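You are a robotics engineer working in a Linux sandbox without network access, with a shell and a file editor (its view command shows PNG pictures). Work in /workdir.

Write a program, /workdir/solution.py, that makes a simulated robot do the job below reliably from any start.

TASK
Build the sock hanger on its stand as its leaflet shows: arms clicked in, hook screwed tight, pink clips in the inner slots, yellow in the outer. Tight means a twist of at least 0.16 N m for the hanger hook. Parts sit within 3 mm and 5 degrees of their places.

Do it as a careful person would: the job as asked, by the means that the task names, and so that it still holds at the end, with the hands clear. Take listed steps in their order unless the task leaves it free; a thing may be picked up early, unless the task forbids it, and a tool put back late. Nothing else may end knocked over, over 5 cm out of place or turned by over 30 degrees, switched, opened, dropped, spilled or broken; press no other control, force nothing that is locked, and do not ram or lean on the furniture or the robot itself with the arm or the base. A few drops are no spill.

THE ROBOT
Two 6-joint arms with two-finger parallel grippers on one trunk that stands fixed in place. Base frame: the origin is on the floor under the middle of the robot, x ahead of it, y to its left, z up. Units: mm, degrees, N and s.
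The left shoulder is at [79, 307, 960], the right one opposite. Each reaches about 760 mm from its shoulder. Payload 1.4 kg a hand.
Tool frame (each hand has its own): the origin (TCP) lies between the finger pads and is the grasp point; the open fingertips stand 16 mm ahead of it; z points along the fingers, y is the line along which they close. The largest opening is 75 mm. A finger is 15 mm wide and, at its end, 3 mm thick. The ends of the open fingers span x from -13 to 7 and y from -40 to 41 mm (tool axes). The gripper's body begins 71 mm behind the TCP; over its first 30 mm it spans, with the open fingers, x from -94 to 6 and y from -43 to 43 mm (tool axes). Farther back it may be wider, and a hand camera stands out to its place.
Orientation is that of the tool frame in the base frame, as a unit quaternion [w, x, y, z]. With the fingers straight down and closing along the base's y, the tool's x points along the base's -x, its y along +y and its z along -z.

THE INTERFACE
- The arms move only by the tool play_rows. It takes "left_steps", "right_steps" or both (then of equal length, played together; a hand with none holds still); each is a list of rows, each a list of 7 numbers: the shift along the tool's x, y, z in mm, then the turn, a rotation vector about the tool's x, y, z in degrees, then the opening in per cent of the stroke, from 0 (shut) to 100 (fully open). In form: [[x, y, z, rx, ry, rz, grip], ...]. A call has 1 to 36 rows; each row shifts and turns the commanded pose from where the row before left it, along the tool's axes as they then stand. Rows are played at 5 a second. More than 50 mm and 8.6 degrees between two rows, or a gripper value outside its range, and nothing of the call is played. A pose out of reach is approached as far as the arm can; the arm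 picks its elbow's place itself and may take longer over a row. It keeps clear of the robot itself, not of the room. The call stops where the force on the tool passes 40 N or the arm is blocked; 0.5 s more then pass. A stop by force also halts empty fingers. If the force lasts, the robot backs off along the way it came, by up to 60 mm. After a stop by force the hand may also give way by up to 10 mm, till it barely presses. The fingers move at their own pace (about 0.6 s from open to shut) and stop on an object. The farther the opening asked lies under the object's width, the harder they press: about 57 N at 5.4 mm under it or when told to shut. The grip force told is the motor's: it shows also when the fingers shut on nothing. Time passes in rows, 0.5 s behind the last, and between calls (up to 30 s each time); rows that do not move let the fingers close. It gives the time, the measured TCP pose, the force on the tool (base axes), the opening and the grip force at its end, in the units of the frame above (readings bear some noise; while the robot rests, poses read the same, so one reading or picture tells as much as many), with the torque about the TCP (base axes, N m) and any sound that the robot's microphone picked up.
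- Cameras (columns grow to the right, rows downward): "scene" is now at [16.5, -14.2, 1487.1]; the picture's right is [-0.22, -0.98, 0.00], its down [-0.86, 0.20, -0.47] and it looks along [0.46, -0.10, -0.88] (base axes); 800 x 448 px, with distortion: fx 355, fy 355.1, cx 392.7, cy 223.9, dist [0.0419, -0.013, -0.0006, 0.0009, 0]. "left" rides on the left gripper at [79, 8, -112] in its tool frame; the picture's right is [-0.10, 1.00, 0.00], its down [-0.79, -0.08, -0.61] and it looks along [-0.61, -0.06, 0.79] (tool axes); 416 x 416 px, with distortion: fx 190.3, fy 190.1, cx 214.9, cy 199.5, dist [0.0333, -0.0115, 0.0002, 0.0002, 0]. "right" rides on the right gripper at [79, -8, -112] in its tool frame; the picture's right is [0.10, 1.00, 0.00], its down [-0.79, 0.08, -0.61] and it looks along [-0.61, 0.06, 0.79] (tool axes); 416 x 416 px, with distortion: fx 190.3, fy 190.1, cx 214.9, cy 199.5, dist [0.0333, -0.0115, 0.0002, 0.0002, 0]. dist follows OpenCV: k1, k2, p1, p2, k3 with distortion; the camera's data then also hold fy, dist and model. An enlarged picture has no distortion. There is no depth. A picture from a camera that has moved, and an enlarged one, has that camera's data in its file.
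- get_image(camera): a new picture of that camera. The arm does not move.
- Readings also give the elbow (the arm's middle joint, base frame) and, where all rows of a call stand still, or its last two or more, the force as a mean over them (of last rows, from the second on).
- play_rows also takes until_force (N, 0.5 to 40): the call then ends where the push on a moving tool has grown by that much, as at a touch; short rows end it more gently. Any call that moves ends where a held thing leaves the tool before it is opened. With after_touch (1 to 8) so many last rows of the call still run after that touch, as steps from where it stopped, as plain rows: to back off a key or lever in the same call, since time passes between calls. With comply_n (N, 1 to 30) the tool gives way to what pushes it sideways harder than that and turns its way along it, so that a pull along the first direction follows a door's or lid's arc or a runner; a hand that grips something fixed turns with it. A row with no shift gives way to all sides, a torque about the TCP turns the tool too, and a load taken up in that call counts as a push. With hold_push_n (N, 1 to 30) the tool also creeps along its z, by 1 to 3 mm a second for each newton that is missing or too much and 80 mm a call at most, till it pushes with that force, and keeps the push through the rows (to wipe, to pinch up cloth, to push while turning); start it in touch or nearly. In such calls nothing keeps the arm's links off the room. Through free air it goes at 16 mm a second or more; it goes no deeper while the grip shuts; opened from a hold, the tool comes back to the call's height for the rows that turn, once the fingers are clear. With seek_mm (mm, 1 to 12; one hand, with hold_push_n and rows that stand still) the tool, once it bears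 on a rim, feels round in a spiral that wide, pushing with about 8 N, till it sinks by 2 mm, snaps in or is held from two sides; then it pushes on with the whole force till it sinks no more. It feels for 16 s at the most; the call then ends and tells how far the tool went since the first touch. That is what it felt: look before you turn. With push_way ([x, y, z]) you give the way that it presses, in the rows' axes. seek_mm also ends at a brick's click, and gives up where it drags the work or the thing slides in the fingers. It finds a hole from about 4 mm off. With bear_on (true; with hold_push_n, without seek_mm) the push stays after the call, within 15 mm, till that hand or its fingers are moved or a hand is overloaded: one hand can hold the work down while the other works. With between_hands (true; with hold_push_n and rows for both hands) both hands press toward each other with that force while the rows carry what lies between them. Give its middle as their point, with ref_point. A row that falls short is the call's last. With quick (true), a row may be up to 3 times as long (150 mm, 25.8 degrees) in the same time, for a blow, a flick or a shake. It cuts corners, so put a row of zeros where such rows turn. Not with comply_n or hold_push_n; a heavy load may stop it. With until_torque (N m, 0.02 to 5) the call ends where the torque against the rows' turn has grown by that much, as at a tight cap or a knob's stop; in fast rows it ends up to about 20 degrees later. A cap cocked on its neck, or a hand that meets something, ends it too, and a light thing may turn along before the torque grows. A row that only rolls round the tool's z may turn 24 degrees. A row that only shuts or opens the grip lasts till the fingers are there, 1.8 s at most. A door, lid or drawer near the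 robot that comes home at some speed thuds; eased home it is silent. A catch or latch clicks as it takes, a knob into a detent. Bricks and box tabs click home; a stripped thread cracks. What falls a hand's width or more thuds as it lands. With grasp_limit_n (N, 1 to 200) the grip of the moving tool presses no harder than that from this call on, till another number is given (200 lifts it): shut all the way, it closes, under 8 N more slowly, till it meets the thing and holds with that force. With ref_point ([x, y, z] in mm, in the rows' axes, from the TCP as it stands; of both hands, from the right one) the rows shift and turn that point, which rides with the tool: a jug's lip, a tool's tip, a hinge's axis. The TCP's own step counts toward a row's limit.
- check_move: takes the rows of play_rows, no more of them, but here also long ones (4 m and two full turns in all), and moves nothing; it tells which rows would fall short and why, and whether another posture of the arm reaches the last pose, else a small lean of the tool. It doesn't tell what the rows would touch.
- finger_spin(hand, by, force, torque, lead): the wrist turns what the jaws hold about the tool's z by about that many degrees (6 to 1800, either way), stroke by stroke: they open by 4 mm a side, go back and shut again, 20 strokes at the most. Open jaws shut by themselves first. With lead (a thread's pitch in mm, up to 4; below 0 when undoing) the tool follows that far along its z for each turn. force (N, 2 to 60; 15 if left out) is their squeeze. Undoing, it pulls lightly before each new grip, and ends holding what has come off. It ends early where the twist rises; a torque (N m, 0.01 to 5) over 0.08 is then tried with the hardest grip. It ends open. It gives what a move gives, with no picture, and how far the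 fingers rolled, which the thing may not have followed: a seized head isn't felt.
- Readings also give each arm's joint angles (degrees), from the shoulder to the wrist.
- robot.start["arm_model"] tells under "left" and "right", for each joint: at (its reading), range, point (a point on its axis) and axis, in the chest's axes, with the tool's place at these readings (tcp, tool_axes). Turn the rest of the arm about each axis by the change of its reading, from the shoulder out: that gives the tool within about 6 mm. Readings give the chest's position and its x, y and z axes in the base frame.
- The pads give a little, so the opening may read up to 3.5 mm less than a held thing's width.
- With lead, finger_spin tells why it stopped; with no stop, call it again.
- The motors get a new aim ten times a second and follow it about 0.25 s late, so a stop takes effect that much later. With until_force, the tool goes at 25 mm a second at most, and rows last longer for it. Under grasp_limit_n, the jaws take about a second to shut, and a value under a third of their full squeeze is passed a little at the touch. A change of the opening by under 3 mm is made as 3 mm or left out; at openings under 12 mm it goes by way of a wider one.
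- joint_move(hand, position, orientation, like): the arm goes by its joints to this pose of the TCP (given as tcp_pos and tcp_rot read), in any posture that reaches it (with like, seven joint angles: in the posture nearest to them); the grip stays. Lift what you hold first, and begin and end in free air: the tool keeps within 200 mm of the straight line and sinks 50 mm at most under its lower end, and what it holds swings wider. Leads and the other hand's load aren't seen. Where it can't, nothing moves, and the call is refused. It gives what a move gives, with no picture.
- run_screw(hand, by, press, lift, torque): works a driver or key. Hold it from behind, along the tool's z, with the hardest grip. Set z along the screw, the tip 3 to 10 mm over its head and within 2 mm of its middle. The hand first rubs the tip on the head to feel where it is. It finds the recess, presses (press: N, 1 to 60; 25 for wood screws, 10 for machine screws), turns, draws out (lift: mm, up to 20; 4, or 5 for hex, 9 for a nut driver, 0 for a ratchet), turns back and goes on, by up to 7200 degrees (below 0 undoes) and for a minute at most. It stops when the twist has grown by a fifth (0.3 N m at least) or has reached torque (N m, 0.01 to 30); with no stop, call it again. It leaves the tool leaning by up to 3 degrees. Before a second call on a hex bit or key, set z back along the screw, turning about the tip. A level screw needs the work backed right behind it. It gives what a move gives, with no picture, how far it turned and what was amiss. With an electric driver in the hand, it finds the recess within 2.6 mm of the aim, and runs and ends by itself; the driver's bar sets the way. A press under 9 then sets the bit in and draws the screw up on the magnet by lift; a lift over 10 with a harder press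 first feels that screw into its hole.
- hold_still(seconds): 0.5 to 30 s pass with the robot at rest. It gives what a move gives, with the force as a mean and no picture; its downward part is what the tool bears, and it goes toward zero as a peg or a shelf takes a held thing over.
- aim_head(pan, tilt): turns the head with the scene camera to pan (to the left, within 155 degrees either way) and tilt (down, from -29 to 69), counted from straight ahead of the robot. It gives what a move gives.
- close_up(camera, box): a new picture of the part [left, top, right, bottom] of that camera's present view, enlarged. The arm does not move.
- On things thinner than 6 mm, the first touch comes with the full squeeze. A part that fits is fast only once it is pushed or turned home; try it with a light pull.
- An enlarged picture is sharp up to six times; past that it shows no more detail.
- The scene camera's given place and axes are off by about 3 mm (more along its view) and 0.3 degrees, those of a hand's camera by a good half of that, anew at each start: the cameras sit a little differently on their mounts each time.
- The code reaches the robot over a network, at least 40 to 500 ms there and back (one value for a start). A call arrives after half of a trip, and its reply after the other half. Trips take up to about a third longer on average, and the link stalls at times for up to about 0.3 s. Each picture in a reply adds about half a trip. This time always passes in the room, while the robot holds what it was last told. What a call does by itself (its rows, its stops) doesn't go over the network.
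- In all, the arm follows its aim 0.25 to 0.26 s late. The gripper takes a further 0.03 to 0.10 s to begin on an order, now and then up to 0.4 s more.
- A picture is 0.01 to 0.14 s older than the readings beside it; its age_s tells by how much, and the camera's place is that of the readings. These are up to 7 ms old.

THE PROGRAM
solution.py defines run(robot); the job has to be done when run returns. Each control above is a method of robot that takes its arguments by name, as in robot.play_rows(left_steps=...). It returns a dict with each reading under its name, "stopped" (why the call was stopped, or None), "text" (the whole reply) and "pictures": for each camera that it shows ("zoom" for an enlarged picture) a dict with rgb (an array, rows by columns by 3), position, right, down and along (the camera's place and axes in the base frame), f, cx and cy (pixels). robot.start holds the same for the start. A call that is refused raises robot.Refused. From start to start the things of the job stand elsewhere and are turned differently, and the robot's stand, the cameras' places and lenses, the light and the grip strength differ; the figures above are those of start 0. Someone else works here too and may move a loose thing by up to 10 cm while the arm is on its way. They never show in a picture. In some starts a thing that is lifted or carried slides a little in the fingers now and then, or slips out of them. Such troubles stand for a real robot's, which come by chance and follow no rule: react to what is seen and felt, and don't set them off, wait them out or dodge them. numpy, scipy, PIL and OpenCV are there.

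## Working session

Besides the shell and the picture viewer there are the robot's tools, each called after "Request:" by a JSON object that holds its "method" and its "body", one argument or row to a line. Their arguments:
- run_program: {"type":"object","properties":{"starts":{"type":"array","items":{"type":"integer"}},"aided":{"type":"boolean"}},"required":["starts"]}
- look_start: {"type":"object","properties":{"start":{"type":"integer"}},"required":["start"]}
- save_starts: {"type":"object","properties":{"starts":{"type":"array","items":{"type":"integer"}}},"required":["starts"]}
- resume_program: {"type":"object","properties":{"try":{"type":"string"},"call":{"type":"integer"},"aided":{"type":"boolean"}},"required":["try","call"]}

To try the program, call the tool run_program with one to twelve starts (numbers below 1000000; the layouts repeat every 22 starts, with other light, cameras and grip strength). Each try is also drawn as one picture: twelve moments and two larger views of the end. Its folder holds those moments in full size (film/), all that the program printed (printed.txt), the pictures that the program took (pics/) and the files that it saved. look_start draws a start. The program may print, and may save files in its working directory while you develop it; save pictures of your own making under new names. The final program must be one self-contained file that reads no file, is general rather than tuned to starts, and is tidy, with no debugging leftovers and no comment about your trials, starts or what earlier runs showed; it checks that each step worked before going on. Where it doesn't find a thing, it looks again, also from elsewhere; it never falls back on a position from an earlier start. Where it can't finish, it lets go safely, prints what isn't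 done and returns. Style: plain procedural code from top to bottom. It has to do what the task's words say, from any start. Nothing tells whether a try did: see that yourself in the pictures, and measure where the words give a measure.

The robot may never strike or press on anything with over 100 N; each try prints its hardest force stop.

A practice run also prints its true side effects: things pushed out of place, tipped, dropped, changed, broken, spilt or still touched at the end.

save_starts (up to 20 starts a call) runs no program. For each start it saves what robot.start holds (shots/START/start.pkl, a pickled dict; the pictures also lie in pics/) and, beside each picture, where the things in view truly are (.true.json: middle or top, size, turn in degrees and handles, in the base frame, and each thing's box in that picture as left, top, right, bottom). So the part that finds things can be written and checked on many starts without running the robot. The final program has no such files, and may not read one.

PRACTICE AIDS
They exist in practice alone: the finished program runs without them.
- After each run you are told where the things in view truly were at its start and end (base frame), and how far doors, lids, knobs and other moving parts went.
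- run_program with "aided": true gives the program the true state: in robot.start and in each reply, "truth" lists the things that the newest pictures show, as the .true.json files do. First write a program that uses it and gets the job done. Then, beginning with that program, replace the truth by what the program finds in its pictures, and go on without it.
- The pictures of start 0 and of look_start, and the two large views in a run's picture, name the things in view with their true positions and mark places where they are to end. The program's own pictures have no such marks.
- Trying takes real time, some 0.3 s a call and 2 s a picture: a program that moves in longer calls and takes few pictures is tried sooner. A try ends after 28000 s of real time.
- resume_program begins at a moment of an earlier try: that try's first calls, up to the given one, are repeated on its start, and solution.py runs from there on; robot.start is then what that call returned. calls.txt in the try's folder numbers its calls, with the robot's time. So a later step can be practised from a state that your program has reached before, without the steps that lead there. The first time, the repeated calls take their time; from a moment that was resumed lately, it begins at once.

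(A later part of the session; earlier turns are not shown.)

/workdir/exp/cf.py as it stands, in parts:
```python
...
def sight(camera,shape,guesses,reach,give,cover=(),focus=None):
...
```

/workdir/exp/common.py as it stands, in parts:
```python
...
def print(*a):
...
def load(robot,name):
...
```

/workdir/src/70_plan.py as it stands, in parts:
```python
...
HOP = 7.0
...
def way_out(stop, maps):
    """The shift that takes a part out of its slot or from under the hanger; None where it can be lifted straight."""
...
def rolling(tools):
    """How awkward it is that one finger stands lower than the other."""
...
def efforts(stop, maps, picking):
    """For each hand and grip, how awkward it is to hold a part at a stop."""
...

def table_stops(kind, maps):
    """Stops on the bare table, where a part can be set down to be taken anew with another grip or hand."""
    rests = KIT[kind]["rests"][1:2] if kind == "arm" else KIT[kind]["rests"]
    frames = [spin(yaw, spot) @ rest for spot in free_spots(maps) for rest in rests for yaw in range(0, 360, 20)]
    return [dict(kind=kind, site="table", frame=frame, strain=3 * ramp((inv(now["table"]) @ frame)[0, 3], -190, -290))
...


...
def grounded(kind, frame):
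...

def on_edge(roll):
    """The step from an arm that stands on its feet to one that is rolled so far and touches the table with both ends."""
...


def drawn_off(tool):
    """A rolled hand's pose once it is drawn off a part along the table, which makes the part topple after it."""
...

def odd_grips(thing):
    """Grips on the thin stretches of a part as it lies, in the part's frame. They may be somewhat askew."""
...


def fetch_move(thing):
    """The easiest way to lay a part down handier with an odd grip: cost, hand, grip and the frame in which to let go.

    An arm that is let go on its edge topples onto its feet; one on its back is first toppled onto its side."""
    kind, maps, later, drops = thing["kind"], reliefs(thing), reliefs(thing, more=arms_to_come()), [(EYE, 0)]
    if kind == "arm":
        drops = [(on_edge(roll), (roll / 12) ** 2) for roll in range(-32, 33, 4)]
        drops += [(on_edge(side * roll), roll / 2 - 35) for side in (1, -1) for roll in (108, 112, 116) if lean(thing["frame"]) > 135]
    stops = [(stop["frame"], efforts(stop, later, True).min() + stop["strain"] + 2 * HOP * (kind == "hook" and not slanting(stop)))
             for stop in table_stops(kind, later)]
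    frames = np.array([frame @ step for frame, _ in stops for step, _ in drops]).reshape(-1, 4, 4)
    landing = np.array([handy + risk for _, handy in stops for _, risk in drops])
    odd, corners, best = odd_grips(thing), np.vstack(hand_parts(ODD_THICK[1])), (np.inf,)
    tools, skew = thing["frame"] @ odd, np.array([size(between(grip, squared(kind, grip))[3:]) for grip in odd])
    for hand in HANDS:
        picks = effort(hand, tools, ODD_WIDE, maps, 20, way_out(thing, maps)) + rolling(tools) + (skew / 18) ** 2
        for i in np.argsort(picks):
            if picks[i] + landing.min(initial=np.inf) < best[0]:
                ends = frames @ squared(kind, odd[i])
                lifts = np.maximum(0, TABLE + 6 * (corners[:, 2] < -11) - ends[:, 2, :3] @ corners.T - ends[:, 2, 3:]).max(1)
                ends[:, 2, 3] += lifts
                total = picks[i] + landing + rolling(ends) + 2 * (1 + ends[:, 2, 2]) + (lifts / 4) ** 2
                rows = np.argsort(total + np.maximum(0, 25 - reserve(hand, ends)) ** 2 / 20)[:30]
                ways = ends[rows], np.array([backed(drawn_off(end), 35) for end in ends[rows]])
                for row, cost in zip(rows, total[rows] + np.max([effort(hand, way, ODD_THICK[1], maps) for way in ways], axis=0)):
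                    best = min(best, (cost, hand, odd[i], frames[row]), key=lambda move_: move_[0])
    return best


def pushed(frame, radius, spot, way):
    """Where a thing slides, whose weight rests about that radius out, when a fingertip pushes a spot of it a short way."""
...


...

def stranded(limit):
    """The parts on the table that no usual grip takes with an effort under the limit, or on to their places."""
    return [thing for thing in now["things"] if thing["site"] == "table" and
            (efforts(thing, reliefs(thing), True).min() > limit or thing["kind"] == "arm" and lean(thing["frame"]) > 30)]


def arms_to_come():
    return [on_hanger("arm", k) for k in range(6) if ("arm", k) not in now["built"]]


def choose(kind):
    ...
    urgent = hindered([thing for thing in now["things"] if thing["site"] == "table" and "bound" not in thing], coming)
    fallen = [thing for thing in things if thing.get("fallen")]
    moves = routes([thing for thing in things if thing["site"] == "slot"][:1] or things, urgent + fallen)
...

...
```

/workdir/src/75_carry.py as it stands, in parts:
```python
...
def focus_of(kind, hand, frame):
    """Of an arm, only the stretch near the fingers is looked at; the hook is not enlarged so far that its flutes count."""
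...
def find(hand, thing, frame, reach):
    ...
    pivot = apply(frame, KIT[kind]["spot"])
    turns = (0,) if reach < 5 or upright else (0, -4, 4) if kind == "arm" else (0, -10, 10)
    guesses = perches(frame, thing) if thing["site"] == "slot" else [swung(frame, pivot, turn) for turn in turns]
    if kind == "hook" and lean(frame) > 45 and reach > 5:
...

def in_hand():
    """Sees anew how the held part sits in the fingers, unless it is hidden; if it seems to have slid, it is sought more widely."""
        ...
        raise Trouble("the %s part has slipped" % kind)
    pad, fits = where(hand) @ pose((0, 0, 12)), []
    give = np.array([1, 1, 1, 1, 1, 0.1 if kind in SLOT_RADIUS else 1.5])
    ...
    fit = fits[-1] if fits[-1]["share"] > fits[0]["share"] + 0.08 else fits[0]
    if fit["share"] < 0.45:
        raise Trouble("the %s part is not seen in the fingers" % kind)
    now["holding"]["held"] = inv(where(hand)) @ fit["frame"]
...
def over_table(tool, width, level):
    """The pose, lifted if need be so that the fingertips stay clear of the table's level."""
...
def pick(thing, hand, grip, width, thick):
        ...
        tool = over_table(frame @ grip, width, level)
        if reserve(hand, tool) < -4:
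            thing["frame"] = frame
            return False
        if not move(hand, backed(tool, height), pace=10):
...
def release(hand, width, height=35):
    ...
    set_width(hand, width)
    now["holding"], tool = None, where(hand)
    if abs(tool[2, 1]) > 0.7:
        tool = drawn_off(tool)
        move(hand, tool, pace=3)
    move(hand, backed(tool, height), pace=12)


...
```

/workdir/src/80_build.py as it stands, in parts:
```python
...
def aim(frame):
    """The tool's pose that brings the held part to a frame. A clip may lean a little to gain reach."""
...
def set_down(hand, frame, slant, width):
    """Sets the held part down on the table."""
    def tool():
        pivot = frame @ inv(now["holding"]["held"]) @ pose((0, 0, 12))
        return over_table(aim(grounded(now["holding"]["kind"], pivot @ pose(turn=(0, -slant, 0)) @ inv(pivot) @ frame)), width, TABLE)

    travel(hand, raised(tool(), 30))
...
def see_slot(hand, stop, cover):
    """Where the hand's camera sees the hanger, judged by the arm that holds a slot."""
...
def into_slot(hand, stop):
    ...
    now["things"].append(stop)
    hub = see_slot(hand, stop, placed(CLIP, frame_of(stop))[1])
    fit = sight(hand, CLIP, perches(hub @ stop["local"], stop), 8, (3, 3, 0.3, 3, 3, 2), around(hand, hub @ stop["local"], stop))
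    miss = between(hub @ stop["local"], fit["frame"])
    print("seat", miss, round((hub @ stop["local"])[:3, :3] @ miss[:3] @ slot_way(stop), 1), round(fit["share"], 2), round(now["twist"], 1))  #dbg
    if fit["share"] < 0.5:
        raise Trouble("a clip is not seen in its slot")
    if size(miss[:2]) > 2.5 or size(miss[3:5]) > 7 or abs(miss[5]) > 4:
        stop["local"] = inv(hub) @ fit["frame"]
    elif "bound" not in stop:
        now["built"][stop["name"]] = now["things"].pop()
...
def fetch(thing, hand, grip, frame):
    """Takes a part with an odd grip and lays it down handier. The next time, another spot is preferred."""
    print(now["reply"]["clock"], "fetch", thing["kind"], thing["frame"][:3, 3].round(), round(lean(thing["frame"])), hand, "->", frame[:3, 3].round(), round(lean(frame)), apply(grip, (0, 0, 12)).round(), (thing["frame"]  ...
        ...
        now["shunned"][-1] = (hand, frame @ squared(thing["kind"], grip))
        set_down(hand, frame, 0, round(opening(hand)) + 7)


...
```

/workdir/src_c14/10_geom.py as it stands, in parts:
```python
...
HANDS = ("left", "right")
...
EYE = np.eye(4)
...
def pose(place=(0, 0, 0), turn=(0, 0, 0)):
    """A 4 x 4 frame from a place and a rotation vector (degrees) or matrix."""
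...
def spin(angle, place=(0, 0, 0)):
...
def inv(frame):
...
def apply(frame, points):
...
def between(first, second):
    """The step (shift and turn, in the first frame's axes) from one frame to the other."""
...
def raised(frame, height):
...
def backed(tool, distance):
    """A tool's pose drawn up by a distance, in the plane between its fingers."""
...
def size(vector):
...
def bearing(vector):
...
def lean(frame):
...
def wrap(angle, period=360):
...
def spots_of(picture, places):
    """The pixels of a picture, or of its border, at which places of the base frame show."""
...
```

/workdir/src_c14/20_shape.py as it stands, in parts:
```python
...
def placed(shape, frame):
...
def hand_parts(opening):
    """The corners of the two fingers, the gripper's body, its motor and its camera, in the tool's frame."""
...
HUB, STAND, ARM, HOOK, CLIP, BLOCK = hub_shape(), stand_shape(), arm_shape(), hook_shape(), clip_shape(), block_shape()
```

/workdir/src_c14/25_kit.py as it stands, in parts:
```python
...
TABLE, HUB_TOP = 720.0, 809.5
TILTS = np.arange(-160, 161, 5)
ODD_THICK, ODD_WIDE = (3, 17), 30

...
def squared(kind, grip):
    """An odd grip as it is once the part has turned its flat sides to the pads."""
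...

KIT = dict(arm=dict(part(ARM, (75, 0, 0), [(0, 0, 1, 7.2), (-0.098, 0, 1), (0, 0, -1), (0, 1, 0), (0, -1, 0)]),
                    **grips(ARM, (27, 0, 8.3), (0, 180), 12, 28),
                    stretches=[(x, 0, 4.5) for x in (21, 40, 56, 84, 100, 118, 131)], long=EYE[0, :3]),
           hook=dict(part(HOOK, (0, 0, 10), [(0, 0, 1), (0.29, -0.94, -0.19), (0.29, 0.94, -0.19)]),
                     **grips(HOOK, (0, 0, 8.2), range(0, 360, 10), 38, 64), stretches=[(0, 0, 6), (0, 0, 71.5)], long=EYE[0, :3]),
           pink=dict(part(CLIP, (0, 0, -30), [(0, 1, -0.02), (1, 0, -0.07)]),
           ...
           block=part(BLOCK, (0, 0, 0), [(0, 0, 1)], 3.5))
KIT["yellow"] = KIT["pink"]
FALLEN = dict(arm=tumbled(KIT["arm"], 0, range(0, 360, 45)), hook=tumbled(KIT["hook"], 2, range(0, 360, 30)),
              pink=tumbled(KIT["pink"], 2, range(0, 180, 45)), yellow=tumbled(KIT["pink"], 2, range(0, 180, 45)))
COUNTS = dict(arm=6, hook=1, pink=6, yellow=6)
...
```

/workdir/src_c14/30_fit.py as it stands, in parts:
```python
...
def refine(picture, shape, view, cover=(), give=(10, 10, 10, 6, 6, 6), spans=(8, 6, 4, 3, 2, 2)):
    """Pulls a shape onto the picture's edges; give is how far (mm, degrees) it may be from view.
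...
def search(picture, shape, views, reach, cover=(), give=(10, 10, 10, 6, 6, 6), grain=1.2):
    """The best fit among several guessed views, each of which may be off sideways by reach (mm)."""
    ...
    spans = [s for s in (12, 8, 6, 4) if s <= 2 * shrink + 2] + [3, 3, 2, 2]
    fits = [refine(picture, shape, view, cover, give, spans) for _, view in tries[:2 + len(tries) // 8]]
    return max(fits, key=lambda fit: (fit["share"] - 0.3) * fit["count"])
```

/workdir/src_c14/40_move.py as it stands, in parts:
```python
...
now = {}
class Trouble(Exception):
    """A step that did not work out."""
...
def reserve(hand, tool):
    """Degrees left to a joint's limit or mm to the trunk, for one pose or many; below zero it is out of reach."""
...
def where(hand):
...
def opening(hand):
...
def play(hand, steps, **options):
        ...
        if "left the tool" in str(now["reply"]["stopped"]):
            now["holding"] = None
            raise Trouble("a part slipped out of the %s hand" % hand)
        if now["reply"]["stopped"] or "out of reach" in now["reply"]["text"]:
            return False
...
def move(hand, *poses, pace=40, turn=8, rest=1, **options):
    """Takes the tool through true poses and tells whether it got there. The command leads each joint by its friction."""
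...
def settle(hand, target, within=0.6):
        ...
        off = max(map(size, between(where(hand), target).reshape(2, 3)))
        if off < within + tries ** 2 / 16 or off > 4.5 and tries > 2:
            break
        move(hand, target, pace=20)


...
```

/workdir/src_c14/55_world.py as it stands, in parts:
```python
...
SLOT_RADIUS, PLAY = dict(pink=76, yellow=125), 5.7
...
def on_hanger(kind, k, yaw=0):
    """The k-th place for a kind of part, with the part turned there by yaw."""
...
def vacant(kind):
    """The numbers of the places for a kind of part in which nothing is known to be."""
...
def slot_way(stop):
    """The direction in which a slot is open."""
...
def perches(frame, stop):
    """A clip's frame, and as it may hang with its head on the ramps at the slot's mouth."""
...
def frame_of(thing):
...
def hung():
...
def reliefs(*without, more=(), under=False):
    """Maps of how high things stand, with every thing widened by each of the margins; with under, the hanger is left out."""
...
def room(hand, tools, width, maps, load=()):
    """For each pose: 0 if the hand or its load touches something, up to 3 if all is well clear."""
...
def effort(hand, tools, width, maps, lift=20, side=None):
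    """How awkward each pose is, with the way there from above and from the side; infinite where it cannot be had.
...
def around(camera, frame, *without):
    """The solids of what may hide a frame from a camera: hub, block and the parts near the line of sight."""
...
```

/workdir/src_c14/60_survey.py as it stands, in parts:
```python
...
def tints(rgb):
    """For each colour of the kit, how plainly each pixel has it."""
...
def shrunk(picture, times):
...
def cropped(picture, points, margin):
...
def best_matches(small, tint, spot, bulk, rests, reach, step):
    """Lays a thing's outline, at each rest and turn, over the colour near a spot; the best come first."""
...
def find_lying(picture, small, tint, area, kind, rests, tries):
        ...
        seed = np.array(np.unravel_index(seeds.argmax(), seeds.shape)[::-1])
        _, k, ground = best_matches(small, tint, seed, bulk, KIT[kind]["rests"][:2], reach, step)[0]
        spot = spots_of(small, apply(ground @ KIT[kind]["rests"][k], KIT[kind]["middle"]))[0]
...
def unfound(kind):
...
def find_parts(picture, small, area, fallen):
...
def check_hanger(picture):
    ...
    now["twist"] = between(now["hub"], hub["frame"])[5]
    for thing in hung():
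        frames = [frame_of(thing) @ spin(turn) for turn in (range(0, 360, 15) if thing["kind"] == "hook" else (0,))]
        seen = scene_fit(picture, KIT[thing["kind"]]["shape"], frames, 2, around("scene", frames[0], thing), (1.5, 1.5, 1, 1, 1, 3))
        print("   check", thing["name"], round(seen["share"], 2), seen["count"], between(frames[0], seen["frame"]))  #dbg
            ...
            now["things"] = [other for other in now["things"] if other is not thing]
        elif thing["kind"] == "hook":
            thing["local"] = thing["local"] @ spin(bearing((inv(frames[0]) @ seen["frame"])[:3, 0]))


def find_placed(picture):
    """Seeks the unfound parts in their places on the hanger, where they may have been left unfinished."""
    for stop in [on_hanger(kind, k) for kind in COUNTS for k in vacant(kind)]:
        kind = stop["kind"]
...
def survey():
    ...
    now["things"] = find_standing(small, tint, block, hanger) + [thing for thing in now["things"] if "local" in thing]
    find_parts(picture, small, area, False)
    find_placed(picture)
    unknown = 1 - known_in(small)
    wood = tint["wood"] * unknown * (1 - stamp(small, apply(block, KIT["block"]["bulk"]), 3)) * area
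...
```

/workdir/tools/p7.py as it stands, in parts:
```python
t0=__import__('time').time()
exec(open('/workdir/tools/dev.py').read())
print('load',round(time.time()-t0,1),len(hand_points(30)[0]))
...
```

```bash
cd /workdir; cat tools/sub.py; cp -r src src_c15; cat > /tmp/e1.py <<'EOF'
import sys;sys.path.insert(0,'/workdir/tools')
from sub import *
# ---- method C
sub('25','''[(0, 0, 1, 7.2), (-0.098, 0, 1), (0, 0, -1), (0, 1, 0), (0, -1, 0)]),''','''[(0, 0, 1, 7.2), (-0.098, 0, 1), (-1, 0, 0), (0, 0, -1), (0, 1, 0), (0, -1, 0)]),''')
sub('25','''KIT["yellow"] = KIT["pink"]
''','''KIT["yellow"] = KIT["pink"]
KIT["arm"]["fine"] &= abs(TILTS) <= 60
''')
sub('60','''KIT[kind]["rests"][:2], reach, step)[0]''','''KIT[kind]["rests"][:3], reach, step)[0]''')
sub('70','''def table_stops(kind, maps):
    """Stops on the bare table, where a part can be set down to be taken anew with another grip or hand."""
    rests = KIT[kind]["rests"][1:2] if kind == "arm" else KIT[kind]["rests"]
''','''def table_stops(kind, maps, on_end=False):
    """Stops on the bare table, where a part can be set down to be taken anew; an arm stands on its feet or, if need be, on end."""
    rests = KIT[kind]["rests"][1:2 + on_end] if kind == "arm" else KIT[kind]["rests"]
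''')
cut('70','def on_edge(roll):','def odd_grips(thing):','')
cut('70','def fetch_move(thing):','def pushed(frame','''def fetch_move(thing):
    """The easiest way to set a part down handier with an odd grip: cost, hand, grip and the frame in which to let go.

    An arm on its side or back cannot be put on its feet in one move. It is stood on end, where the usual grips take it."""
    kind, maps, later = thing["kind"], reliefs(thing), reliefs(thing, more=arms_to_come())
    stops = table_stops(kind, later, True)
    frames = np.array([stop["frame"] for stop in stops]).reshape(-1, 4, 4)
    landing = np.array([efforts(stop, later, True).min() + stop["strain"] + 2 * HOP * (kind not in SLOT_RADIUS and lean(stop["frame"]) > 30)
                        for stop in stops])
    tops = (frames[:, 2, :3] @ KIT[kind]["points"].T).max(1, initial=0) + frames[:, 2, 3]
    odd, corners, best = odd_grips(thing), np.vstack(hand_parts(ODD_CLEAR)), (np.inf,)
    tools, skew = thing["frame"] @ odd, np.array([size(between(grip, squared(kind, grip))[3:]) for grip in odd])
    for hand in HANDS:
        picks = effort(hand, tools, ODD_WIDE, maps, 20, way_out(thing, maps)) + rolling(tools) + (skew / 18) ** 2
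        for i in np.argsort(picks):
            if picks[i] + landing.min(initial=np.inf) < best[0]:
                ends = frames @ squared(kind, odd[i])
                lifts = np.maximum(0, TABLE + 6 * (corners[:, 2] < -11) - ends[:, 2, :3] @ corners.T - ends[:, 2, 3:]).max(1)
                ends[:, 2, 3] += lifts
                total = picks[i] + landing + rolling(ends) + 2 * (1 + ends[:, 2, 2]) + (lifts / 6) ** 2 + ((tops - ends[:, 2, 3]) / 30) ** 2
                rows = np.argsort(total + np.maximum(0, 25 - reserve(hand, ends)) ** 2 / 20)[:30]
                for row, cost in zip(rows, total[rows] + effort(hand, ends[rows], ODD_CLEAR, maps, 40)):
                    best = min(best, (cost, hand, odd[i], frames[row]), key=lambda move_: move_[0])
    return best


''')
sub('25','ODD_THICK, ODD_WIDE = (3, 17), 30','ODD_THICK, ODD_WIDE, ODD_CLEAR = (3, 17), 30, 44')
cut('70','def stranded(limit):','def arms_to_come():','''def stranded(limit):
    """The parts on the table that no usual grip takes with an effort under the limit."""
    return [thing for thing in now["things"] if thing["site"] == "table" and efforts(thing, reliefs(thing), True).min() > limit]


''')
sub('70','''if thing.get("fallen")]''','''if thing.get("fallen") or kind == "arm" and lean(thing["frame"]) > 30]''')
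sub('75','''    now["holding"], tool = None, where(hand)
    if abs(tool[2, 1]) > 0.7:
        tool = drawn_off(tool)
        move(hand, tool, pace=3)
    move(hand, backed(tool, height), pace=12)
''','''    now["holding"] = None
    move(hand, backed(where(hand), height), pace=12)
''')
sub('75','''    turns = (0,) if reach < 5 or upright else (0, -4, 4) if kind == "arm" else (0, -10, 10)
''','''    turns = (0,) if reach < 5 or upright else (0, -4, 4) if kind == "arm" and abs(frame[2, 0]) < 0.9 else (0, -10, 10)
''')
sub('80','''        set_down(hand, frame, 0, round(opening(hand)) + 7)
''','''        set_down(hand, frame, 0, ODD_CLEAR)
        now["things"].append(dict(thing, frame=frame))
''')
sub('80','''"""Takes a part with an odd grip and lays it down handier.''','''"""Takes a part with an odd grip and sets it down handier.''')
sub('80','''        pivot = frame @ inv(now["holding"]["held"]) @ pose((0, 0, 12))
        return over_table(aim(grounded(now["holding"]["kind"], pivot @ pose(turn=(0, -slant, 0)) @ inv(pivot) @ frame)), width, TABLE)
''','''        kind, held = now["holding"]["kind"], now["holding"]["held"]
        pivot = frame @ inv(held) @ pose((0, 0, 12))
        return over_table(grounded(kind, pivot @ pose(turn=(0, -slant, 0)) @ inv(pivot) @ frame) @ inv(held), width, TABLE)
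''')
# ---- room check
sub('80','''    if reserve(hand, tool) < -4:
        raise Trouble("the part sits so in the fingers that its place is out of reach")
''','''    if reserve(hand, tool) < -4 or not room(hand, raised(tool, 3)[None], opening(hand), reliefs()[[0, 0, 0, 0]])[0]:
        raise Trouble("the part sits so in the fingers that the hand cannot bring it to its place")
''')
sub('40','''or off > 4.5 and tries > 2:
            break
        move(hand, target, pace=20)
''','''or off > 4.5 and tries > 1:
            break
        if not move(hand, target, pace=20) and now["reply"]["stopped"]:
            raise Trouble("the %s hand met something: %s" % (hand, now["reply"]["stopped"]))
''')
sub('30','''    fits = [refine(picture, shape, view, cover, give, spans) for _, view in tries[:2 + len(tries) // 8]]
''','''    fits = [refine(picture, shape, view, cover, give, spans) for _, view in tries[:2 + len(tries) // 8] + [(0, views[0])]]
''')
# ---- clip yaw
sub('75','''def in_hand():''','''def spun(fit):
    """A clip's fit, turned about the clip's stem as suits the picture best, if enough of the clip shows."""
    if fit["count"] < 200:
        return fit
    turns = np.r_[-90:-30:6, -30:30:2, 30:90:6]
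    fits = [refine(fit["picture"], CLIP, fit["view"] @ spin(turn), fit["cover"], (2, 2, 2, 2, 2, 0.1), (4, 3, 2, 2)) for turn in turns]
    near = np.exp(-wrap(turns[:, None] - turns, 180) ** 2 / 8)
    i = (near @ [other["share"] for other in fits] / near.sum(1) - abs(turns) / 1000).argmax()
    return dict(fit, **fits[i], frame=fit["frame"] @ inv(fit["view"]) @ fits[i]["view"]) if turns[i] else fit


def in_hand():''')
cut('75','''    pad, fits = where(hand) @ pose((0, 0, 12)), []''','''    if fit["share"] < 0.45:
        raise Trouble("the %s part is not seen in the fingers"''','''    pad, clip, fits = where(hand) @ pose((0, 0, 12)), kind in SLOT_RADIUS, []
    give = np.array([1, 1, 1, 1, 1, 0.1 if clip else 1.5])
    slides = [(0, turn, 0) for turn in range(-27, 28, 3)]
    slides += [held[:3, :3] @ KIT[kind]["long"] * turn for turn in range(-90, 91, 9) if thick == ODD_THICK]
    for turns, reach in (([(0, 0, 0)], 3), (slides, 7)):
        guesses = [pad @ pose(turn=turn) @ pose((0, 0, -12)) @ held for turn in turns]
        fit = sight(hand, KIT[kind]["shape"], guesses, reach, give * (1 + reach / 4), around(hand, where(hand) @ held),
                    focus_of(kind, hand, where(hand) @ held))
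        fits.append(spun(fit) if clip else fit)
        if fits[0]["count"] < (120 if clip else 55):
            return
        if fits[0]["share"] > 0.7:
            break
    doubt = 0.08 + min(25, size(between(fits[0]["frame"], fits[-1]["frame"])[3:])) / 200
    fit = fits[-1] if fits[-1]["share"] > fits[0]["share"] + doubt else fits[0]
    print("   held", kind, round(fit["share"], 2), fit["count"], between(where(hand) @ held, fit["frame"]))  #dbg
''')
cut('80','''    hub = see_slot(hand, stop, placed(CLIP, frame_of(stop))[1])''','''        stop["local"] = inv(hub) @ fit["frame"]''','''    hub = see_slot(hand, stop, placed(CLIP, frame_of(stop))[1])
    seat = hub @ stop["local"]
    fit = spun(sight(hand, CLIP, perches(seat, stop), 8, (3, 3, 0.3, 3, 3, 2), around(hand, seat, stop)))
    miss, out = between(seat, fit["frame"]), (fit["frame"] - seat)[:3, 3] @ slot_way(stop)
    print("seat", miss, round(out, 1), round(fit["share"], 2), fit["count"], round(now["twist"], 1))  #dbg
    if fit["share"] < 0.5:
        raise Trouble("a clip is not seen in its slot")
    if out > 2.5 or size(miss[:2]) > 5 or size(miss[3:5]) > 7 or abs(miss[5]) > 4:
''')
# ---- survey
cut('60','''    for thing in hung():
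        frames = [frame_of(thing) @ spin(turn)''','''        seen = scene_fit(picture, KIT[thing["kind"]]["shape"], frames, 2''','''    arms_off = {}
    for thing in sorted(hung(), key=lambda thing: thing["kind"] in SLOT_RADIUS):
        frame = (arms_off.get(thing["name"][1], EYE) if thing["kind"] in SLOT_RADIUS else EYE) @ frame_of(thing)
        frames = [frame @ spin(turn) for turn in (range(0, 360, 15) if thing["kind"] == "hook" else (0,))]
''')
sub('60','''        elif thing["kind"] == "hook":
            thing["local"]''','''        elif thing["kind"] == "arm":
            arms_off[thing["name"][1]] = seen["frame"] @ inv(frame)
        elif thing["kind"] == "hook":
            thing["local"]''')
sub('60','''def find_placed(picture):
    """Seeks the unfound parts in their places on the hanger, where they may have been left unfinished."""
    for stop in [on_hanger(kind, k) for kind in COUNTS for k in vacant(kind)]:''','''def find_placed(picture, kinds):
    """Seeks the unfound parts of some kinds in their places on the hanger, where they may have been left unfinished."""
    for stop in [on_hanger(kind, k) for kind in kinds for k in vacant(kind)]:''')
sub('60','''    find_parts(picture, small, area, False)
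    find_placed(picture)
''','''    find_placed(picture, SLOT_RADIUS)
    find_parts(picture, small, area, False)
    find_placed(picture, ("arm", "hook"))
''')
EOF
python3 /tmp/e1.py && sed -n '/^def check_hanger/,/^def find_placed/p' src/60_survey.py; cat tools/p7.py | head -30; cat exp/cf.py
```

```text
def sub(p,a,b):
    p='/workdir/src/'+[f for f in __import__('os').listdir('/workdir/src') if f.startswith(p)][0] if p[0].isdigit() else p
    s=open(p).read();assert s.count(a)==1,(p,s.count(a),a);open(p,'w').write(s.replace(a,b))
def cut(p,a,b,new):
    import os
    p='/workdir/src/'+[f for f in os.listdir('/workdir/src') if f.startswith(p)][0]
    s=open(p).read();i=s.index(a);j=s.index(b,i) if b else len(s);open(p,'w').write(s[:i]+new+s[j:])
def check_hanger(picture):
    """Notes the hanger's twist, and forgets the parts that are no longer seen on it."""
    whole = joined(HUB, *[placed(ARM, thing["local"]) for thing in now["built"].values() if thing["kind"] == "arm"])
    hub = scene_fit(picture, whole, [now["hub"] @ spin(turn) for turn in np.arange(-9, 8, 1.5)], 2, (), (1, 1, 0.1, 0.5, 0.5, 2))
    if hub["share"] < 0.45:
        raise lost("the hanger on its stand")
    now["twist"] = between(now["hub"], hub["frame"])[5]
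    arms_off = {}
    for thing in sorted(hung(), key=lambda thing: thing["kind"] in SLOT_RADIUS):
        frame = (arms_off.get(thing["name"][1], EYE) if thing["kind"] in SLOT_RADIUS else EYE) @ frame_of(thing)
        frames = [frame @ spin(turn) for turn in (range(0, 360, 15) if thing["kind"] == "hook" else (0,))]
        seen = scene_fit(picture, KIT[thing["kind"]]["shape"], frames, 2, around("scene", frames[0], thing), (1.5, 1.5, 1, 1, 1, 3))
        print("   check", thing["name"], round(seen["share"], 2), seen["count"], between(frames[0], seen["frame"]))  #dbg
        if seen["share"] < (0.56 if thing["kind"] in SLOT_RADIUS else 0.4):
            now["built"].pop(thing["name"], None)
            now["things"] = [other for other in now["things"] if other is not thing]
        elif thing["kind"] == "arm":
            arms_off[thing["name"][1]] = seen["frame"] @ inv(frame)
        elif thing["kind"] == "hook":
            thing["local"] = thing["local"] @ spin(bearing((inv(frames[0]) @ seen["frame"])[:3, 0]))


def find_placed(picture, kinds):
t0=__import__('time').time()
exec(open('/workdir/tools/dev.py').read())
print('load',round(time.time()-t0,1),len(hand_points(30)[0]))
def prep(s):
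    c=f'/tmp/sv{s}.pkl'
    if os.path.exists(c):now.clear();now.update(pickle.load(open(c,'rb')));return
    f=sorted(glob.glob(f'runs/03[56]_start{s}/sv0*'))
    if f:
        now.clear();now.update(pickle.load(open(f[0],'rb')))
        P=dict(f=4*now['lens']['scene']['f'],cx=1120.,cy=460.,rgb=cv2.imread(f[0].replace('/sv0','/pano0')[:-3]+'jpg')[:,:,::-1].copy())
    else:
        P=state(s);v=pixels(P,apply(inv(now['scene']),now['hub'][:3,3]))[0].astype(int)
        now['white']=np.percentile(P['rgb'][v[1]-40:v[1]+40,v[0]-40:v[0]+40].reshape(-1,3),85,axis=0).astype(np.float32)
    now.update(twist=0.0, built={}, things=[], shunned=[], holding=None, nudges=0)
    globals().update(panorama=lambda:P,park=lambda h:0);survey()
    if clearance('block',now['block'])<-8:
        d=now['block'][:3,0]*np.sign(now['block'][:3,0]@(now['block']-now['hub'])[:3,3])*(3-clearance('block',now['block']));now['block']=pose(d)@now['block']
        for t in now['things']:
            if t['site']=='hole':t['frame']=pose(d)@t['frame']
    pickle.dump({k:v for k,v in now.items() if k not in('pano',)},open(c,'wb'))
HY=float(os.environ.get('HY',-110))
def fixleaf():
    c=clearance('leaflet',now['leaflet'])
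    if c<1:
        d=now['leaflet'][:3,1]*(2-c);now['leaflet']=pose(d)@now['leaflet'];now['clutter'][:len(LEAFLET_POINTS)]+=d
def desc(T):return '%.0f/%.0f'%(bearing(T[:3,1])-90,np.degrees(np.arctan2(-T[2,0],-T[2,2])))
if __name__=='__main__':
  for s in map(int,sys.argv[2:]):
    prep(s);fixleaf();print('=== layout',s,now['hub'][:2,3],len(now['things']));t0=time.time()
    for _ in range(5):
_sight2=sight
def sight(camera,shape,guesses,reach,give,cover=(),focus=None):
    import sys
    f=_sight(camera,shape,guesses,reach,give,cover,focus);_n[0]+=1;who=sys._getframe(1).f_code.co_name
    if 'picture' in f:
        im=draw(f['picture'],shape,f['view'],f['cover'],1.5);cv2.putText(im,f"{_n[0]} {f['share']:.2f} {f['count']}",(5,30),0,1,(0,255,0),2)
        cv2.imwrite(f'fit{_n[0]:03d}.jpg',im[:,:,::-1],[1,80])
        if shape is CLIP:
            pickle.dump(dict(picture={k:v for k,v in f['picture'].items() if k in('rgb','f','cx','cy')},view=f['view'],frame=f['frame'],cover=f['cover'],who=who,camera=camera,give=give,share=f['share'],
                guesses=guesses,reach=reach,truth=[t for t in _truth[0] if 'clip' in t['name'] or 'arm' in t['name']],call=_calls[0]),open(f'cf{_n[0]:03d}.pkl','wb'))
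    print('   fit',_n[0],who,camera[0],round(f['share'],2),f['count'],between(guesses[len(guesses)//2 if who=='in_hand' else 0],f['frame']))
    return f
_truth=[[]];_note2=_note
def _note(truth,what):
    _truth[0]=truth;_note2(truth,what)
```

```bash
cd /workdir; cat > tools/sv.py <<'EOF'
exec(open('/workdir/tools/dev.py').read())
_p=print
for a in sys.argv[1:]:
    r,c=a.split(':');f=f'/workdir/runs/{r}/sv{int(c):04d}.pkl'
    now.clear();now.update(pickle.load(open(f,'rb')))
    P=dict(now['pano'],rgb=cv2.imread(f.replace('/sv0','/pano0').replace('/sv1','/pano1')[:-3]+'jpg')[:,:,::-1].copy())
    if P['camera']!='scene':_p(a,'hand');continue
    globals().update(panorama=lambda c:P,park=lambda h:0,look_again=lambda s:0)
    if not os.environ.get('V'):print=lambda *a:0
    t0=time.time();survey()
    _p(a,[(t['kind'],t['frame'][:3,3].round().tolist(),t['frame'][2,:3].round(2).tolist(),round(bearing(t['frame'][:3,2]))) for t in now['things'] if t['site']=='table' and (lean(t['frame'])>10 or os.environ.get('V'))],{k:unfound(k) for k in COUNTS if unfound(k)},round(time.time()-t0))
EOF
for s in 54 56 62; do grep -n "arm.*78[0-9]" runs/051_start$s/printed.txt | head -5; ls runs/051_start$s/sv*.pkl | xargs -n1 basename | tr '\n' ' '; echo; done; tail -40 runs/051_start54/printed.txt | cut -c1-400
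```

```text
sv0051.pkl sv0068.pkl sv0083.pkl sv0100.pkl sv0110.pkl sv0176.pkl sv0186.pkl sv0214.pkl sv0224.pkl sv0252.pkl sv0263.pkl sv0274.pkl sv0292.pkl sv0303.pkl sv0314.pkl sv0325.pkl sv0336.pkl sv0347.pkl sv0365.pkl sv0376.pkl sv0387.pkl sv0415.pkl sv0426.pkl sv0437.pkl sv0470.pkl sv0481.pkl sv0492.pkl sv0509.pkl sv0520.pkl sv0531.pkl sv0542.pkl sv0553.pkl sv0564.pkl sv0580.pkl sv0591.pkl sv0602.pkl sv0631.pkl sv0642.pkl sv0653.pkl 
sv0051.pkl sv0069.pkl sv0086.pkl sv0096.pkl sv0164.pkl sv0194.pkl sv0223.pkl sv0252.pkl sv0285.pkl sv0317.pkl sv0349.pkl sv0380.pkl sv0390.pkl sv0419.pkl sv0430.pkl sv0441.pkl sv0452.pkl sv0465.pkl sv0478.pkl sv0490.pkl sv0509.pkl sv0520.pkl sv0531.pkl sv0542.pkl sv0555.pkl sv0568.pkl sv0580.pkl sv0591.pkl sv0602.pkl sv0613.pkl sv0624.pkl sv0637.pkl sv0650.pkl sv0662.pkl sv0673.pkl sv0693.pkl sv0704.pkl sv0715.pkl sv0726.pkl sv0739.pkl sv0752.pkl sv0764.pkl sv0795.pkl sv0806.pkl sv0837.pkl sv0848.pkl sv0866.pkl sv0877.pkl sv0888.pkl sv0899.pkl sv0917.pkl sv0928.pkl sv0958.pkl sv0969.pkl 
sv0051.pkl sv0068.pkl sv0086.pkl sv0096.pkl sv0163.pkl sv0191.pkl sv0223.pkl sv0254.pkl sv0283.pkl sv0299.pkl sv0327.pkl sv0338.pkl sv0349.pkl sv0361.pkl sv0372.pkl sv0384.pkl sv0402.pkl sv0413.pkl sv0424.pkl sv0436.pkl sv0447.pkl sv0459.pkl sv0488.pkl sv0499.pkl sv0510.pkl sv0522.pkl sv0533.pkl sv0545.pkl sv0562.pkl sv0573.pkl sv0584.pkl sv0596.pkl sv0607.pkl sv0619.pkl sv0649.pkl sv0660.pkl sv0671.pkl sv0683.pkl sv0694.pkl sv0706.pkl sv0725.pkl sv0736.pkl sv0747.pkl sv0759.pkl sv0770.pkl sv0782.pkl sv0810.pkl sv0821.pkl sv0832.pkl sv0844.pkl sv0855.pkl sv0867.pkl sv0886.pkl sv0897.pkl sv0908.pkl sv0920.pkl sv0931.pkl sv0943.pkl sv0975.pkl sv0986.pkl sv0997.pkl sv1009.pkl sv1020.pkl sv1032.pkl sv1060.pkl sv1071.pkl sv1082.pkl sv1094.pkl sv1105.pkl sv1117.pkl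 
['arm part is not where it was seen', 'arm part is not where it was seen', 'arm part is not where it was seen', 'arm part is not where it was seen', 'arm part is not where it was seen', 'Not done: 5 arm part(s) not in place, 1 hook']
calls 659 real 3081 built 1
```

```bash
cd /workdir; python3 tools/sv.py 051_start54:292 051_start54:653 051_start56:452 051_start56:969 051_start62:361 051_start62:1117 051_start55:$(ls runs/051_start55/sv*.pkl | tail -1 | grep -o '[0-9]*\.pkl' | cut -c1-4)
```

```text
051_start54:292 [('hook', [699.0, -29.0, 740.0], [0.29, -0.94, -0.17], 1)] {'arm': 1} 15
051_start54:653 hand
051_start56:452 hand
051_start56:969 hand
051_start62:361 hand
051_start62:1117 hand
051_start55:1140 hand
```

```bash
cd /workdir; V=1 python3 tools/sv.py 051_start54:292 | cut -c1-600; python3 - <<'EOF'
import pickle,glob
for s in (54,55,56,62):
    print(s,[f[-8:-4] for f in sorted(glob.glob(f'/workdir/runs/051_start{s}/sv*.pkl')) if pickle.load(open(f,'rb'))['pano']['camera']=='scene'])
EOF
```

```text
   check ('arm', 5) 0.96 338 [ 0.43  0.04  0.18 -0.35 -0.12 -0.03]
   leaflet 0.97 517 [-45.19   1.84  -3.33  -0.     0.    -0.07]
   lying scene block [448 253] 0.47 0.8 [ 347. -211.  721.] [0. 0. 1.]
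   lying scene arm [410 299] 0.48 0.41 [237. -55. 856.] [-1. -0.  0.]
   lying scene arm [364 140] 0.46 0.85 [651. 114. 738.] [-0.    0.01  1.  ]
   lying scene arm [319 193] 0.44 0.88 [533. 196. 737.] [-0.    0.01  1.  ]
   lying scene arm [340 260] 0.44 0.85 [434. -27. 733.] [-0.1  -0.01  1.  ]
   lying scene arm [302 213] 0.44 0.91 [493. 223. 738.] [-0.  0.  1.]
   lying scene arm [408 321] 0.42 0.49 [244. -55. 856.] [-1. -0.  0.]
   lying scene arm [551  36] 0.16 0.0
   lying scene arm [612  77] 0.15 0.0
   lying scene arm [588  65] 0.13 0.0
   lying scene hook [670 325] 0.48 0.23 [ 233. -466.  718.] [0. 0. 1.]
   lying scene hook [363 345] 0.35 0.19 [205.  22. 719.] [0. 0. 1.]
   lying scene hook [383  90] 0.35 0.93 [699. -29. 740.] [ 0.29 -0.94 -0.17]
   placed ('arm', 0) 0.15 494 0.0 [-0.49  0.03  0.18  0.6  -2.48  1.35]
   placed ('arm', 1) 0.11 447 0.0 [ 1.93  3.65 -2.78 -1.06  0.09 -0.19]
   placed ('arm', 2) 0.19 370 0.0 [-6.92 -1.71  4.26 -0.08  0.14  3.02]
   placed ('arm', 3) 0.09 521 0.0 [ 1.91 -3.59 -2.72  1.03  0.14 -0.2 ]
   placed ('arm', 4) 0.15 469 0.0 [-8.47 -2.18 -5.36  1.56  0.42  0.49]
051_start54:292 [('arm', [651.0, 114.0, 738.0], [-0.0, 0.01, 1.0], 160), ('arm', [533.0, 196.0, 737.0], [-0.0, 0.01, 1.0], 177), ('arm', [434.0, -27.0, 733.0], [-0.1, -0.01, 1.0], 144), ('arm', [493.0, 223.0, 738.0], [-0.0, 0.0, 1.0], 175), ('hook', [699.0, -29.0, 740.0], [0.29, -0.94, -0.17], 1)] {'arm': 1} 15
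54 ['0051', '0068', '0083', '0100', '0110', '0176', '0186', '0214', '0224', '0252', '0292', '0325', '0365', '0415', '0470', '0509', '0542', '0580', '0631']
55 ['0051', '0061', '0136', '0165', '0193', '0223', '0251', '0268', '0295', '0328', '0357', '0367', '0396', '0426', '0454', '0482', '0516', '0548', '0578', '0588', '0612', '0642', '0675', '0704', '0733', '0760', '0791', '0801', '0830', '0863', '0894', '0931', '0959', '1012', '1117']
56 ['0051', '0069', '0086', '0096', '0164', '0194', '0223', '0252', '0285', '0317', '0349', '0380', '0390', '0419', '0509', '0591', '0693', '0795', '0837', '0866', '0888', '0917', '0958']
62 ['0051', '0068', '0086', '0096', '0163', '0191', '0223', '0254', '0283', '0299', '0327', '0402', '0488', '0562', '0649', '0725', '0810', '0886', '0975', '1060']
```

View /workdir/runs/051_start54/pano0292.jpg

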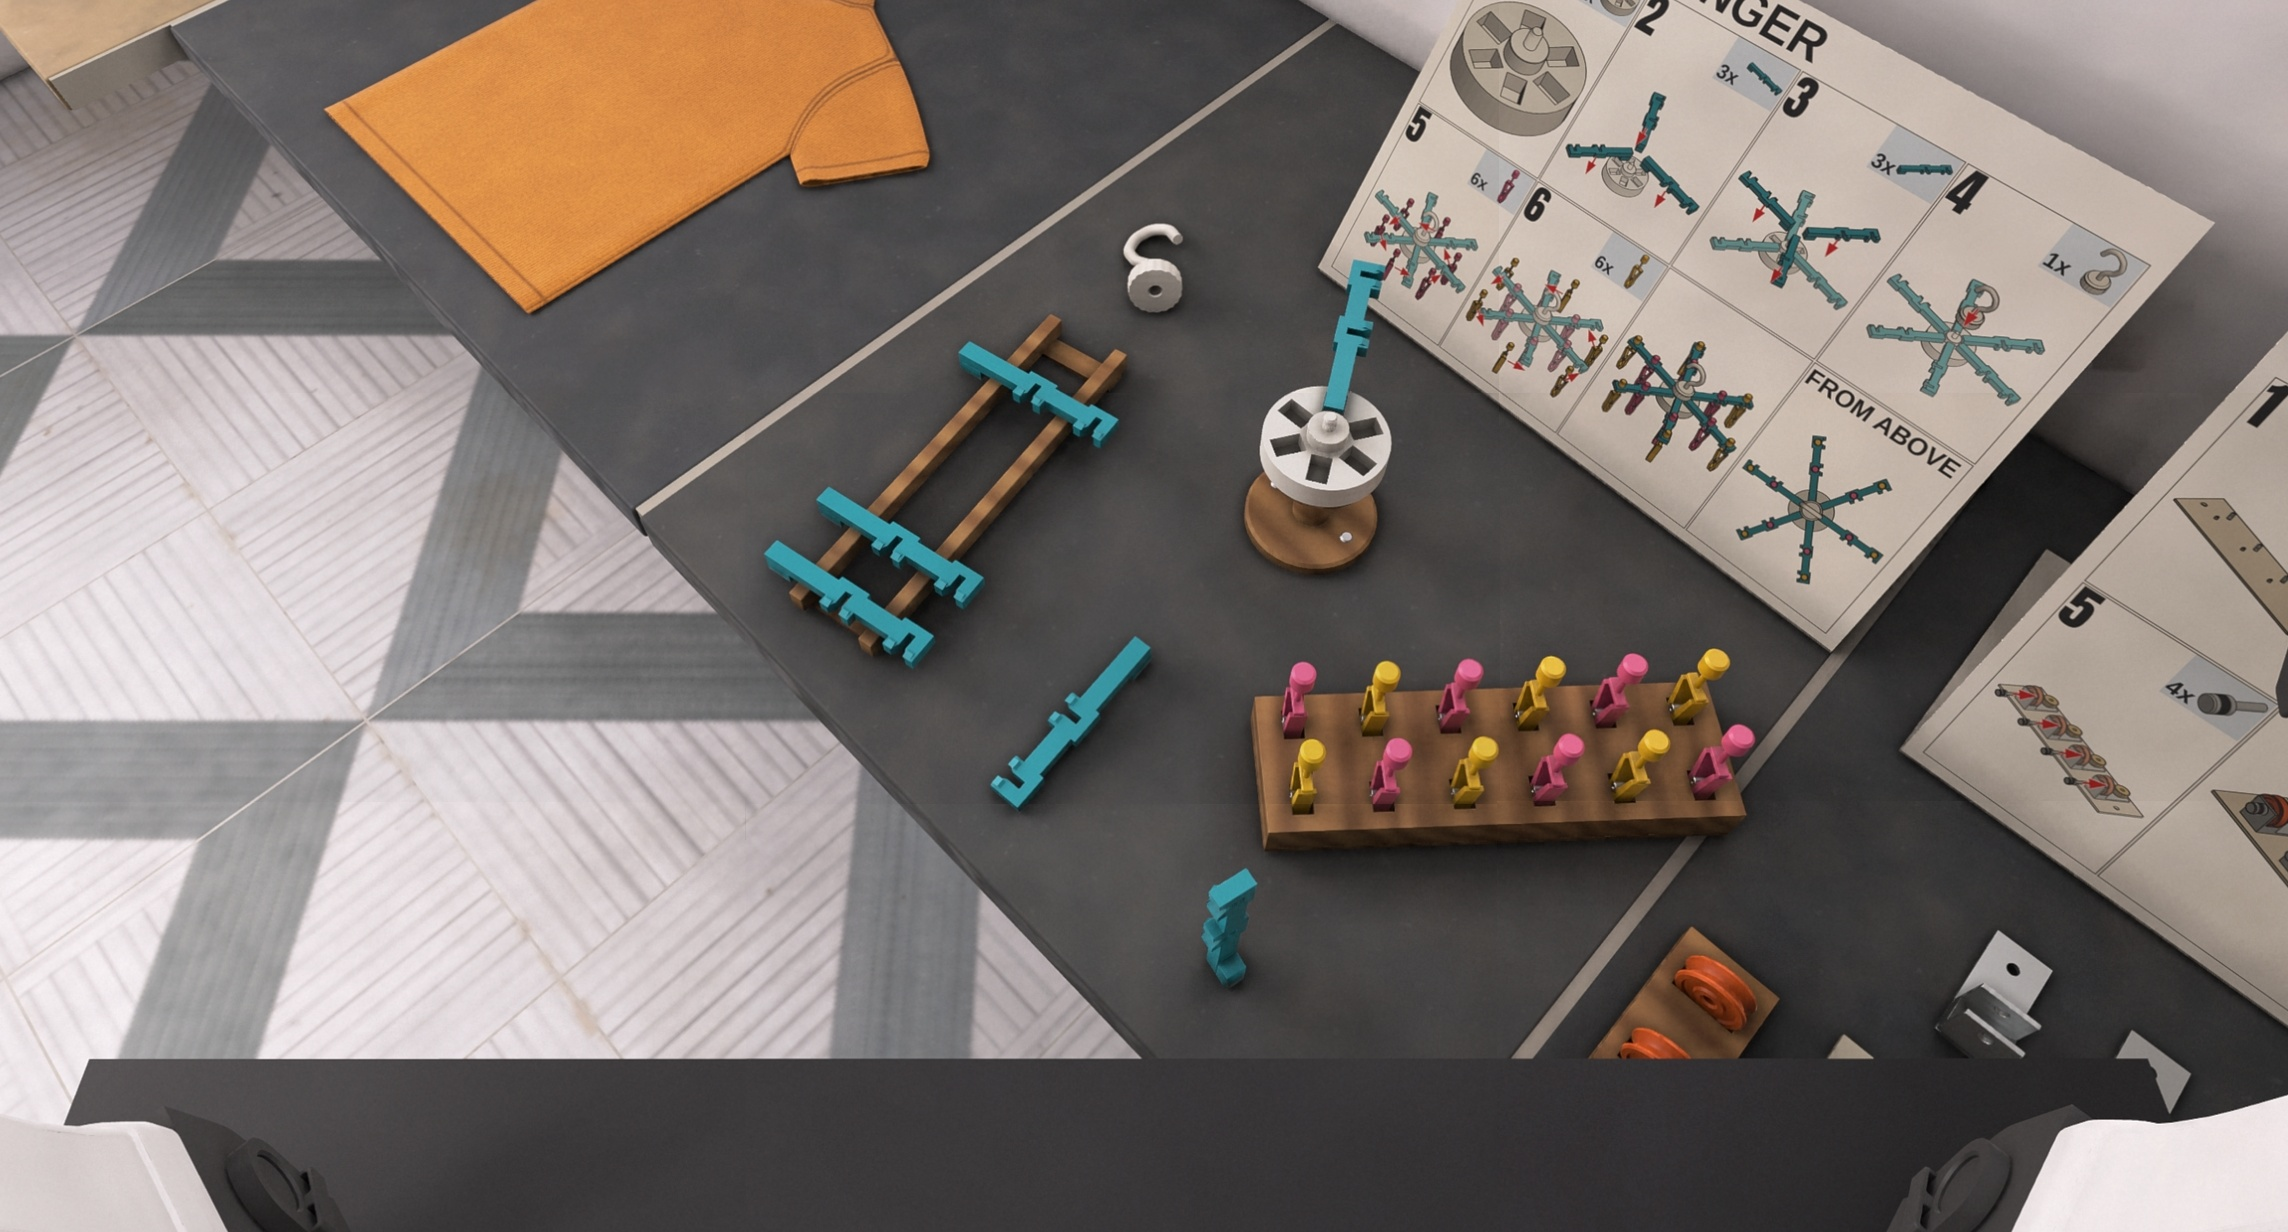

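```bash
cd /workdir; cat > /tmp/st.py <<'EOF'
exec(open('/workdir/tools/dev.py').read())
_p=print
ims=[]
for a in sys.argv[1:]:
    r,c,x,y=a.split(':');f=f'/workdir/runs/{r}/sv{int(c):04d}.pkl'
    now.clear();now.update(pickle.load(open(f,'rb')))
    P=dict(now['pano'],rgb=cv2.imread(f.replace('/sv0','/pano0').replace('/sv1','/pano1')[:-3]+'jpg')[:,:,::-1].copy())
    small=shrunk(P,3);tint=tints(small['rgb'])['arm'];rests=KIT['arm']['rests']
    spot=spots_of(small,np.array([[float(x),float(y),781]]))[0]
    M=best_matches(small,tint,spot,KIT['arm']['bulk'],rests,12,8)
    _p([(round(float(m),2),k,round(bearing(g[:3,0]))) for m,k,g in M[:45]])
    shape=placed(ARM,rests[2]);eye=P['eye'];R=[]
    for m,k,g in M:
        if k!=2:continue
        pic=cropped(P,apply(g,shape[0][:,:3]),30)
        fit=search(pic,shape,[inv(eye)@g],4,(),(5,5,.01,.7,.7,5));R.append((fit['share'],fit['count'],round(bearing(g[:3,0])),round(float(m),2),pic,fit))
    R.sort(key=lambda r:-r[0]);_p([(round(r[0],2),*r[1:4]) for r in R[:8]])
    ims.append(draw(R[0][4],shape,R[0][5]['view'],scale=3))
sheet(ims,4)
EOF
python3 /tmp/st.py 051_start54:292:240:-55; for a in 051_start56:509 051_start62:402 051_start55:1117; do V=1 python3 tools/sv.py $a | grep "lying scene arm" | grep -v " 0.0$"; done
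```

```text
[(0.73, 2, 128), (0.73, 2, -48), (0.73, 2, -56), (0.72, 2, 120), (0.72, 2, 144), (0.72, 2, -40), (0.72, 2, -64), (0.72, 2, 136), (0.71, 2, 152), (0.71, 2, 112), (0.68, 2, 160), (0.68, 2, -32), (0.68, 2, -72), (0.68, 2, 104), (0.65, 2, 168), (0.65, 2, -80), (0.64, 2, -24), (0.64, 2, 176), (0.63, 2, 32), (0.63, 2, 24), (0.62, 2, 40), (0.62, 2, 96), (0.62, 2, -176), (0.62, 2, 48), (0.62, 2, 16), (0.62, 2, 8), (0.61, 2, 0), (0.6, 2, -16), (0.6, 2, -88), (0.59, 2, -8), (0.59, 2, 56), (0.58, 2, -168), (0.58, 2, -96), (0.56, 2, 88), (0.56, 2, -104), (0.56, 2, -152), (0.55, 2, -136), (0.55, 2, 64), (0.55, 2, -112), (0.55, 2, -160), (0.54, 2, -144), (0.54, 2, -128), (0.54, 2, -120), (0.52, 2, 80), (0.52, 2, 72)]
[(0.52, 521, -144, 0.54), (0.51, 521, -160, 0.55), (0.5, 521, -152, 0.56), (0.49, 356, 96, 0.62), (0.49, 356, 88, 0.56), (0.49, 356, 80, 0.52), (0.49, 303, 72, 0.52), (0.47, 302, 64, 0.55)]
   lying scene arm [269 205] 0.49 0.96 [547. 239. 738.] [-0.01 -0.01  1.  ]
   lying scene arm [319 183] 0.49 0.86 [593. 155. 738.] [-0.01 -0.    1.  ]
   lying scene arm [304 209] 0.47 0.54 [380. 104. 856.] [-1. -0.  0.]
   lying scene arm [571 204] 0.46 0.92 [ 571. -362.  733.] [-0.11  0.01  0.99]
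   lying scene arm [305  92] 0.46 0.75 [601. 156. 728.] [ 0.01 -0.01 -1.  ]
   lying scene arm [308 231] 0.38 0.54 [380. 104. 856.] [-1. -0.  0.]
   lying scene arm [436 224] 0.49 0.63 [ 328. -120.  855.] [-1.   -0.01  0.  ]
   lying scene arm [332 241] 0.47 0.88 [442. 142. 729.] [-0. -0. -1.]
   lying scene arm [256 235] 0.44 0.85 [347. 267. 736.] [0. 0. 1.]
   lying scene arm [320 145] 0.43 0.86 [584. 244. 737.] [0. 0. 1.]
   lying scene arm [313 179] 0.43 0.88 [489. 253. 737.] [0.01 0.01 1.  ]
   lying scene arm [466 253] 0.49 0.94 [ 444. -221.  734.] [-0.11 -0.    0.99]
   lying scene arm [381 199] 0.45 0.89 [454.   4. 733.] [-0.1   0.01  1.  ]
   lying scene arm [303 222] 0.43 0.93 [445.  28. 738.] [-0.01 -0.01  1.  ]
```

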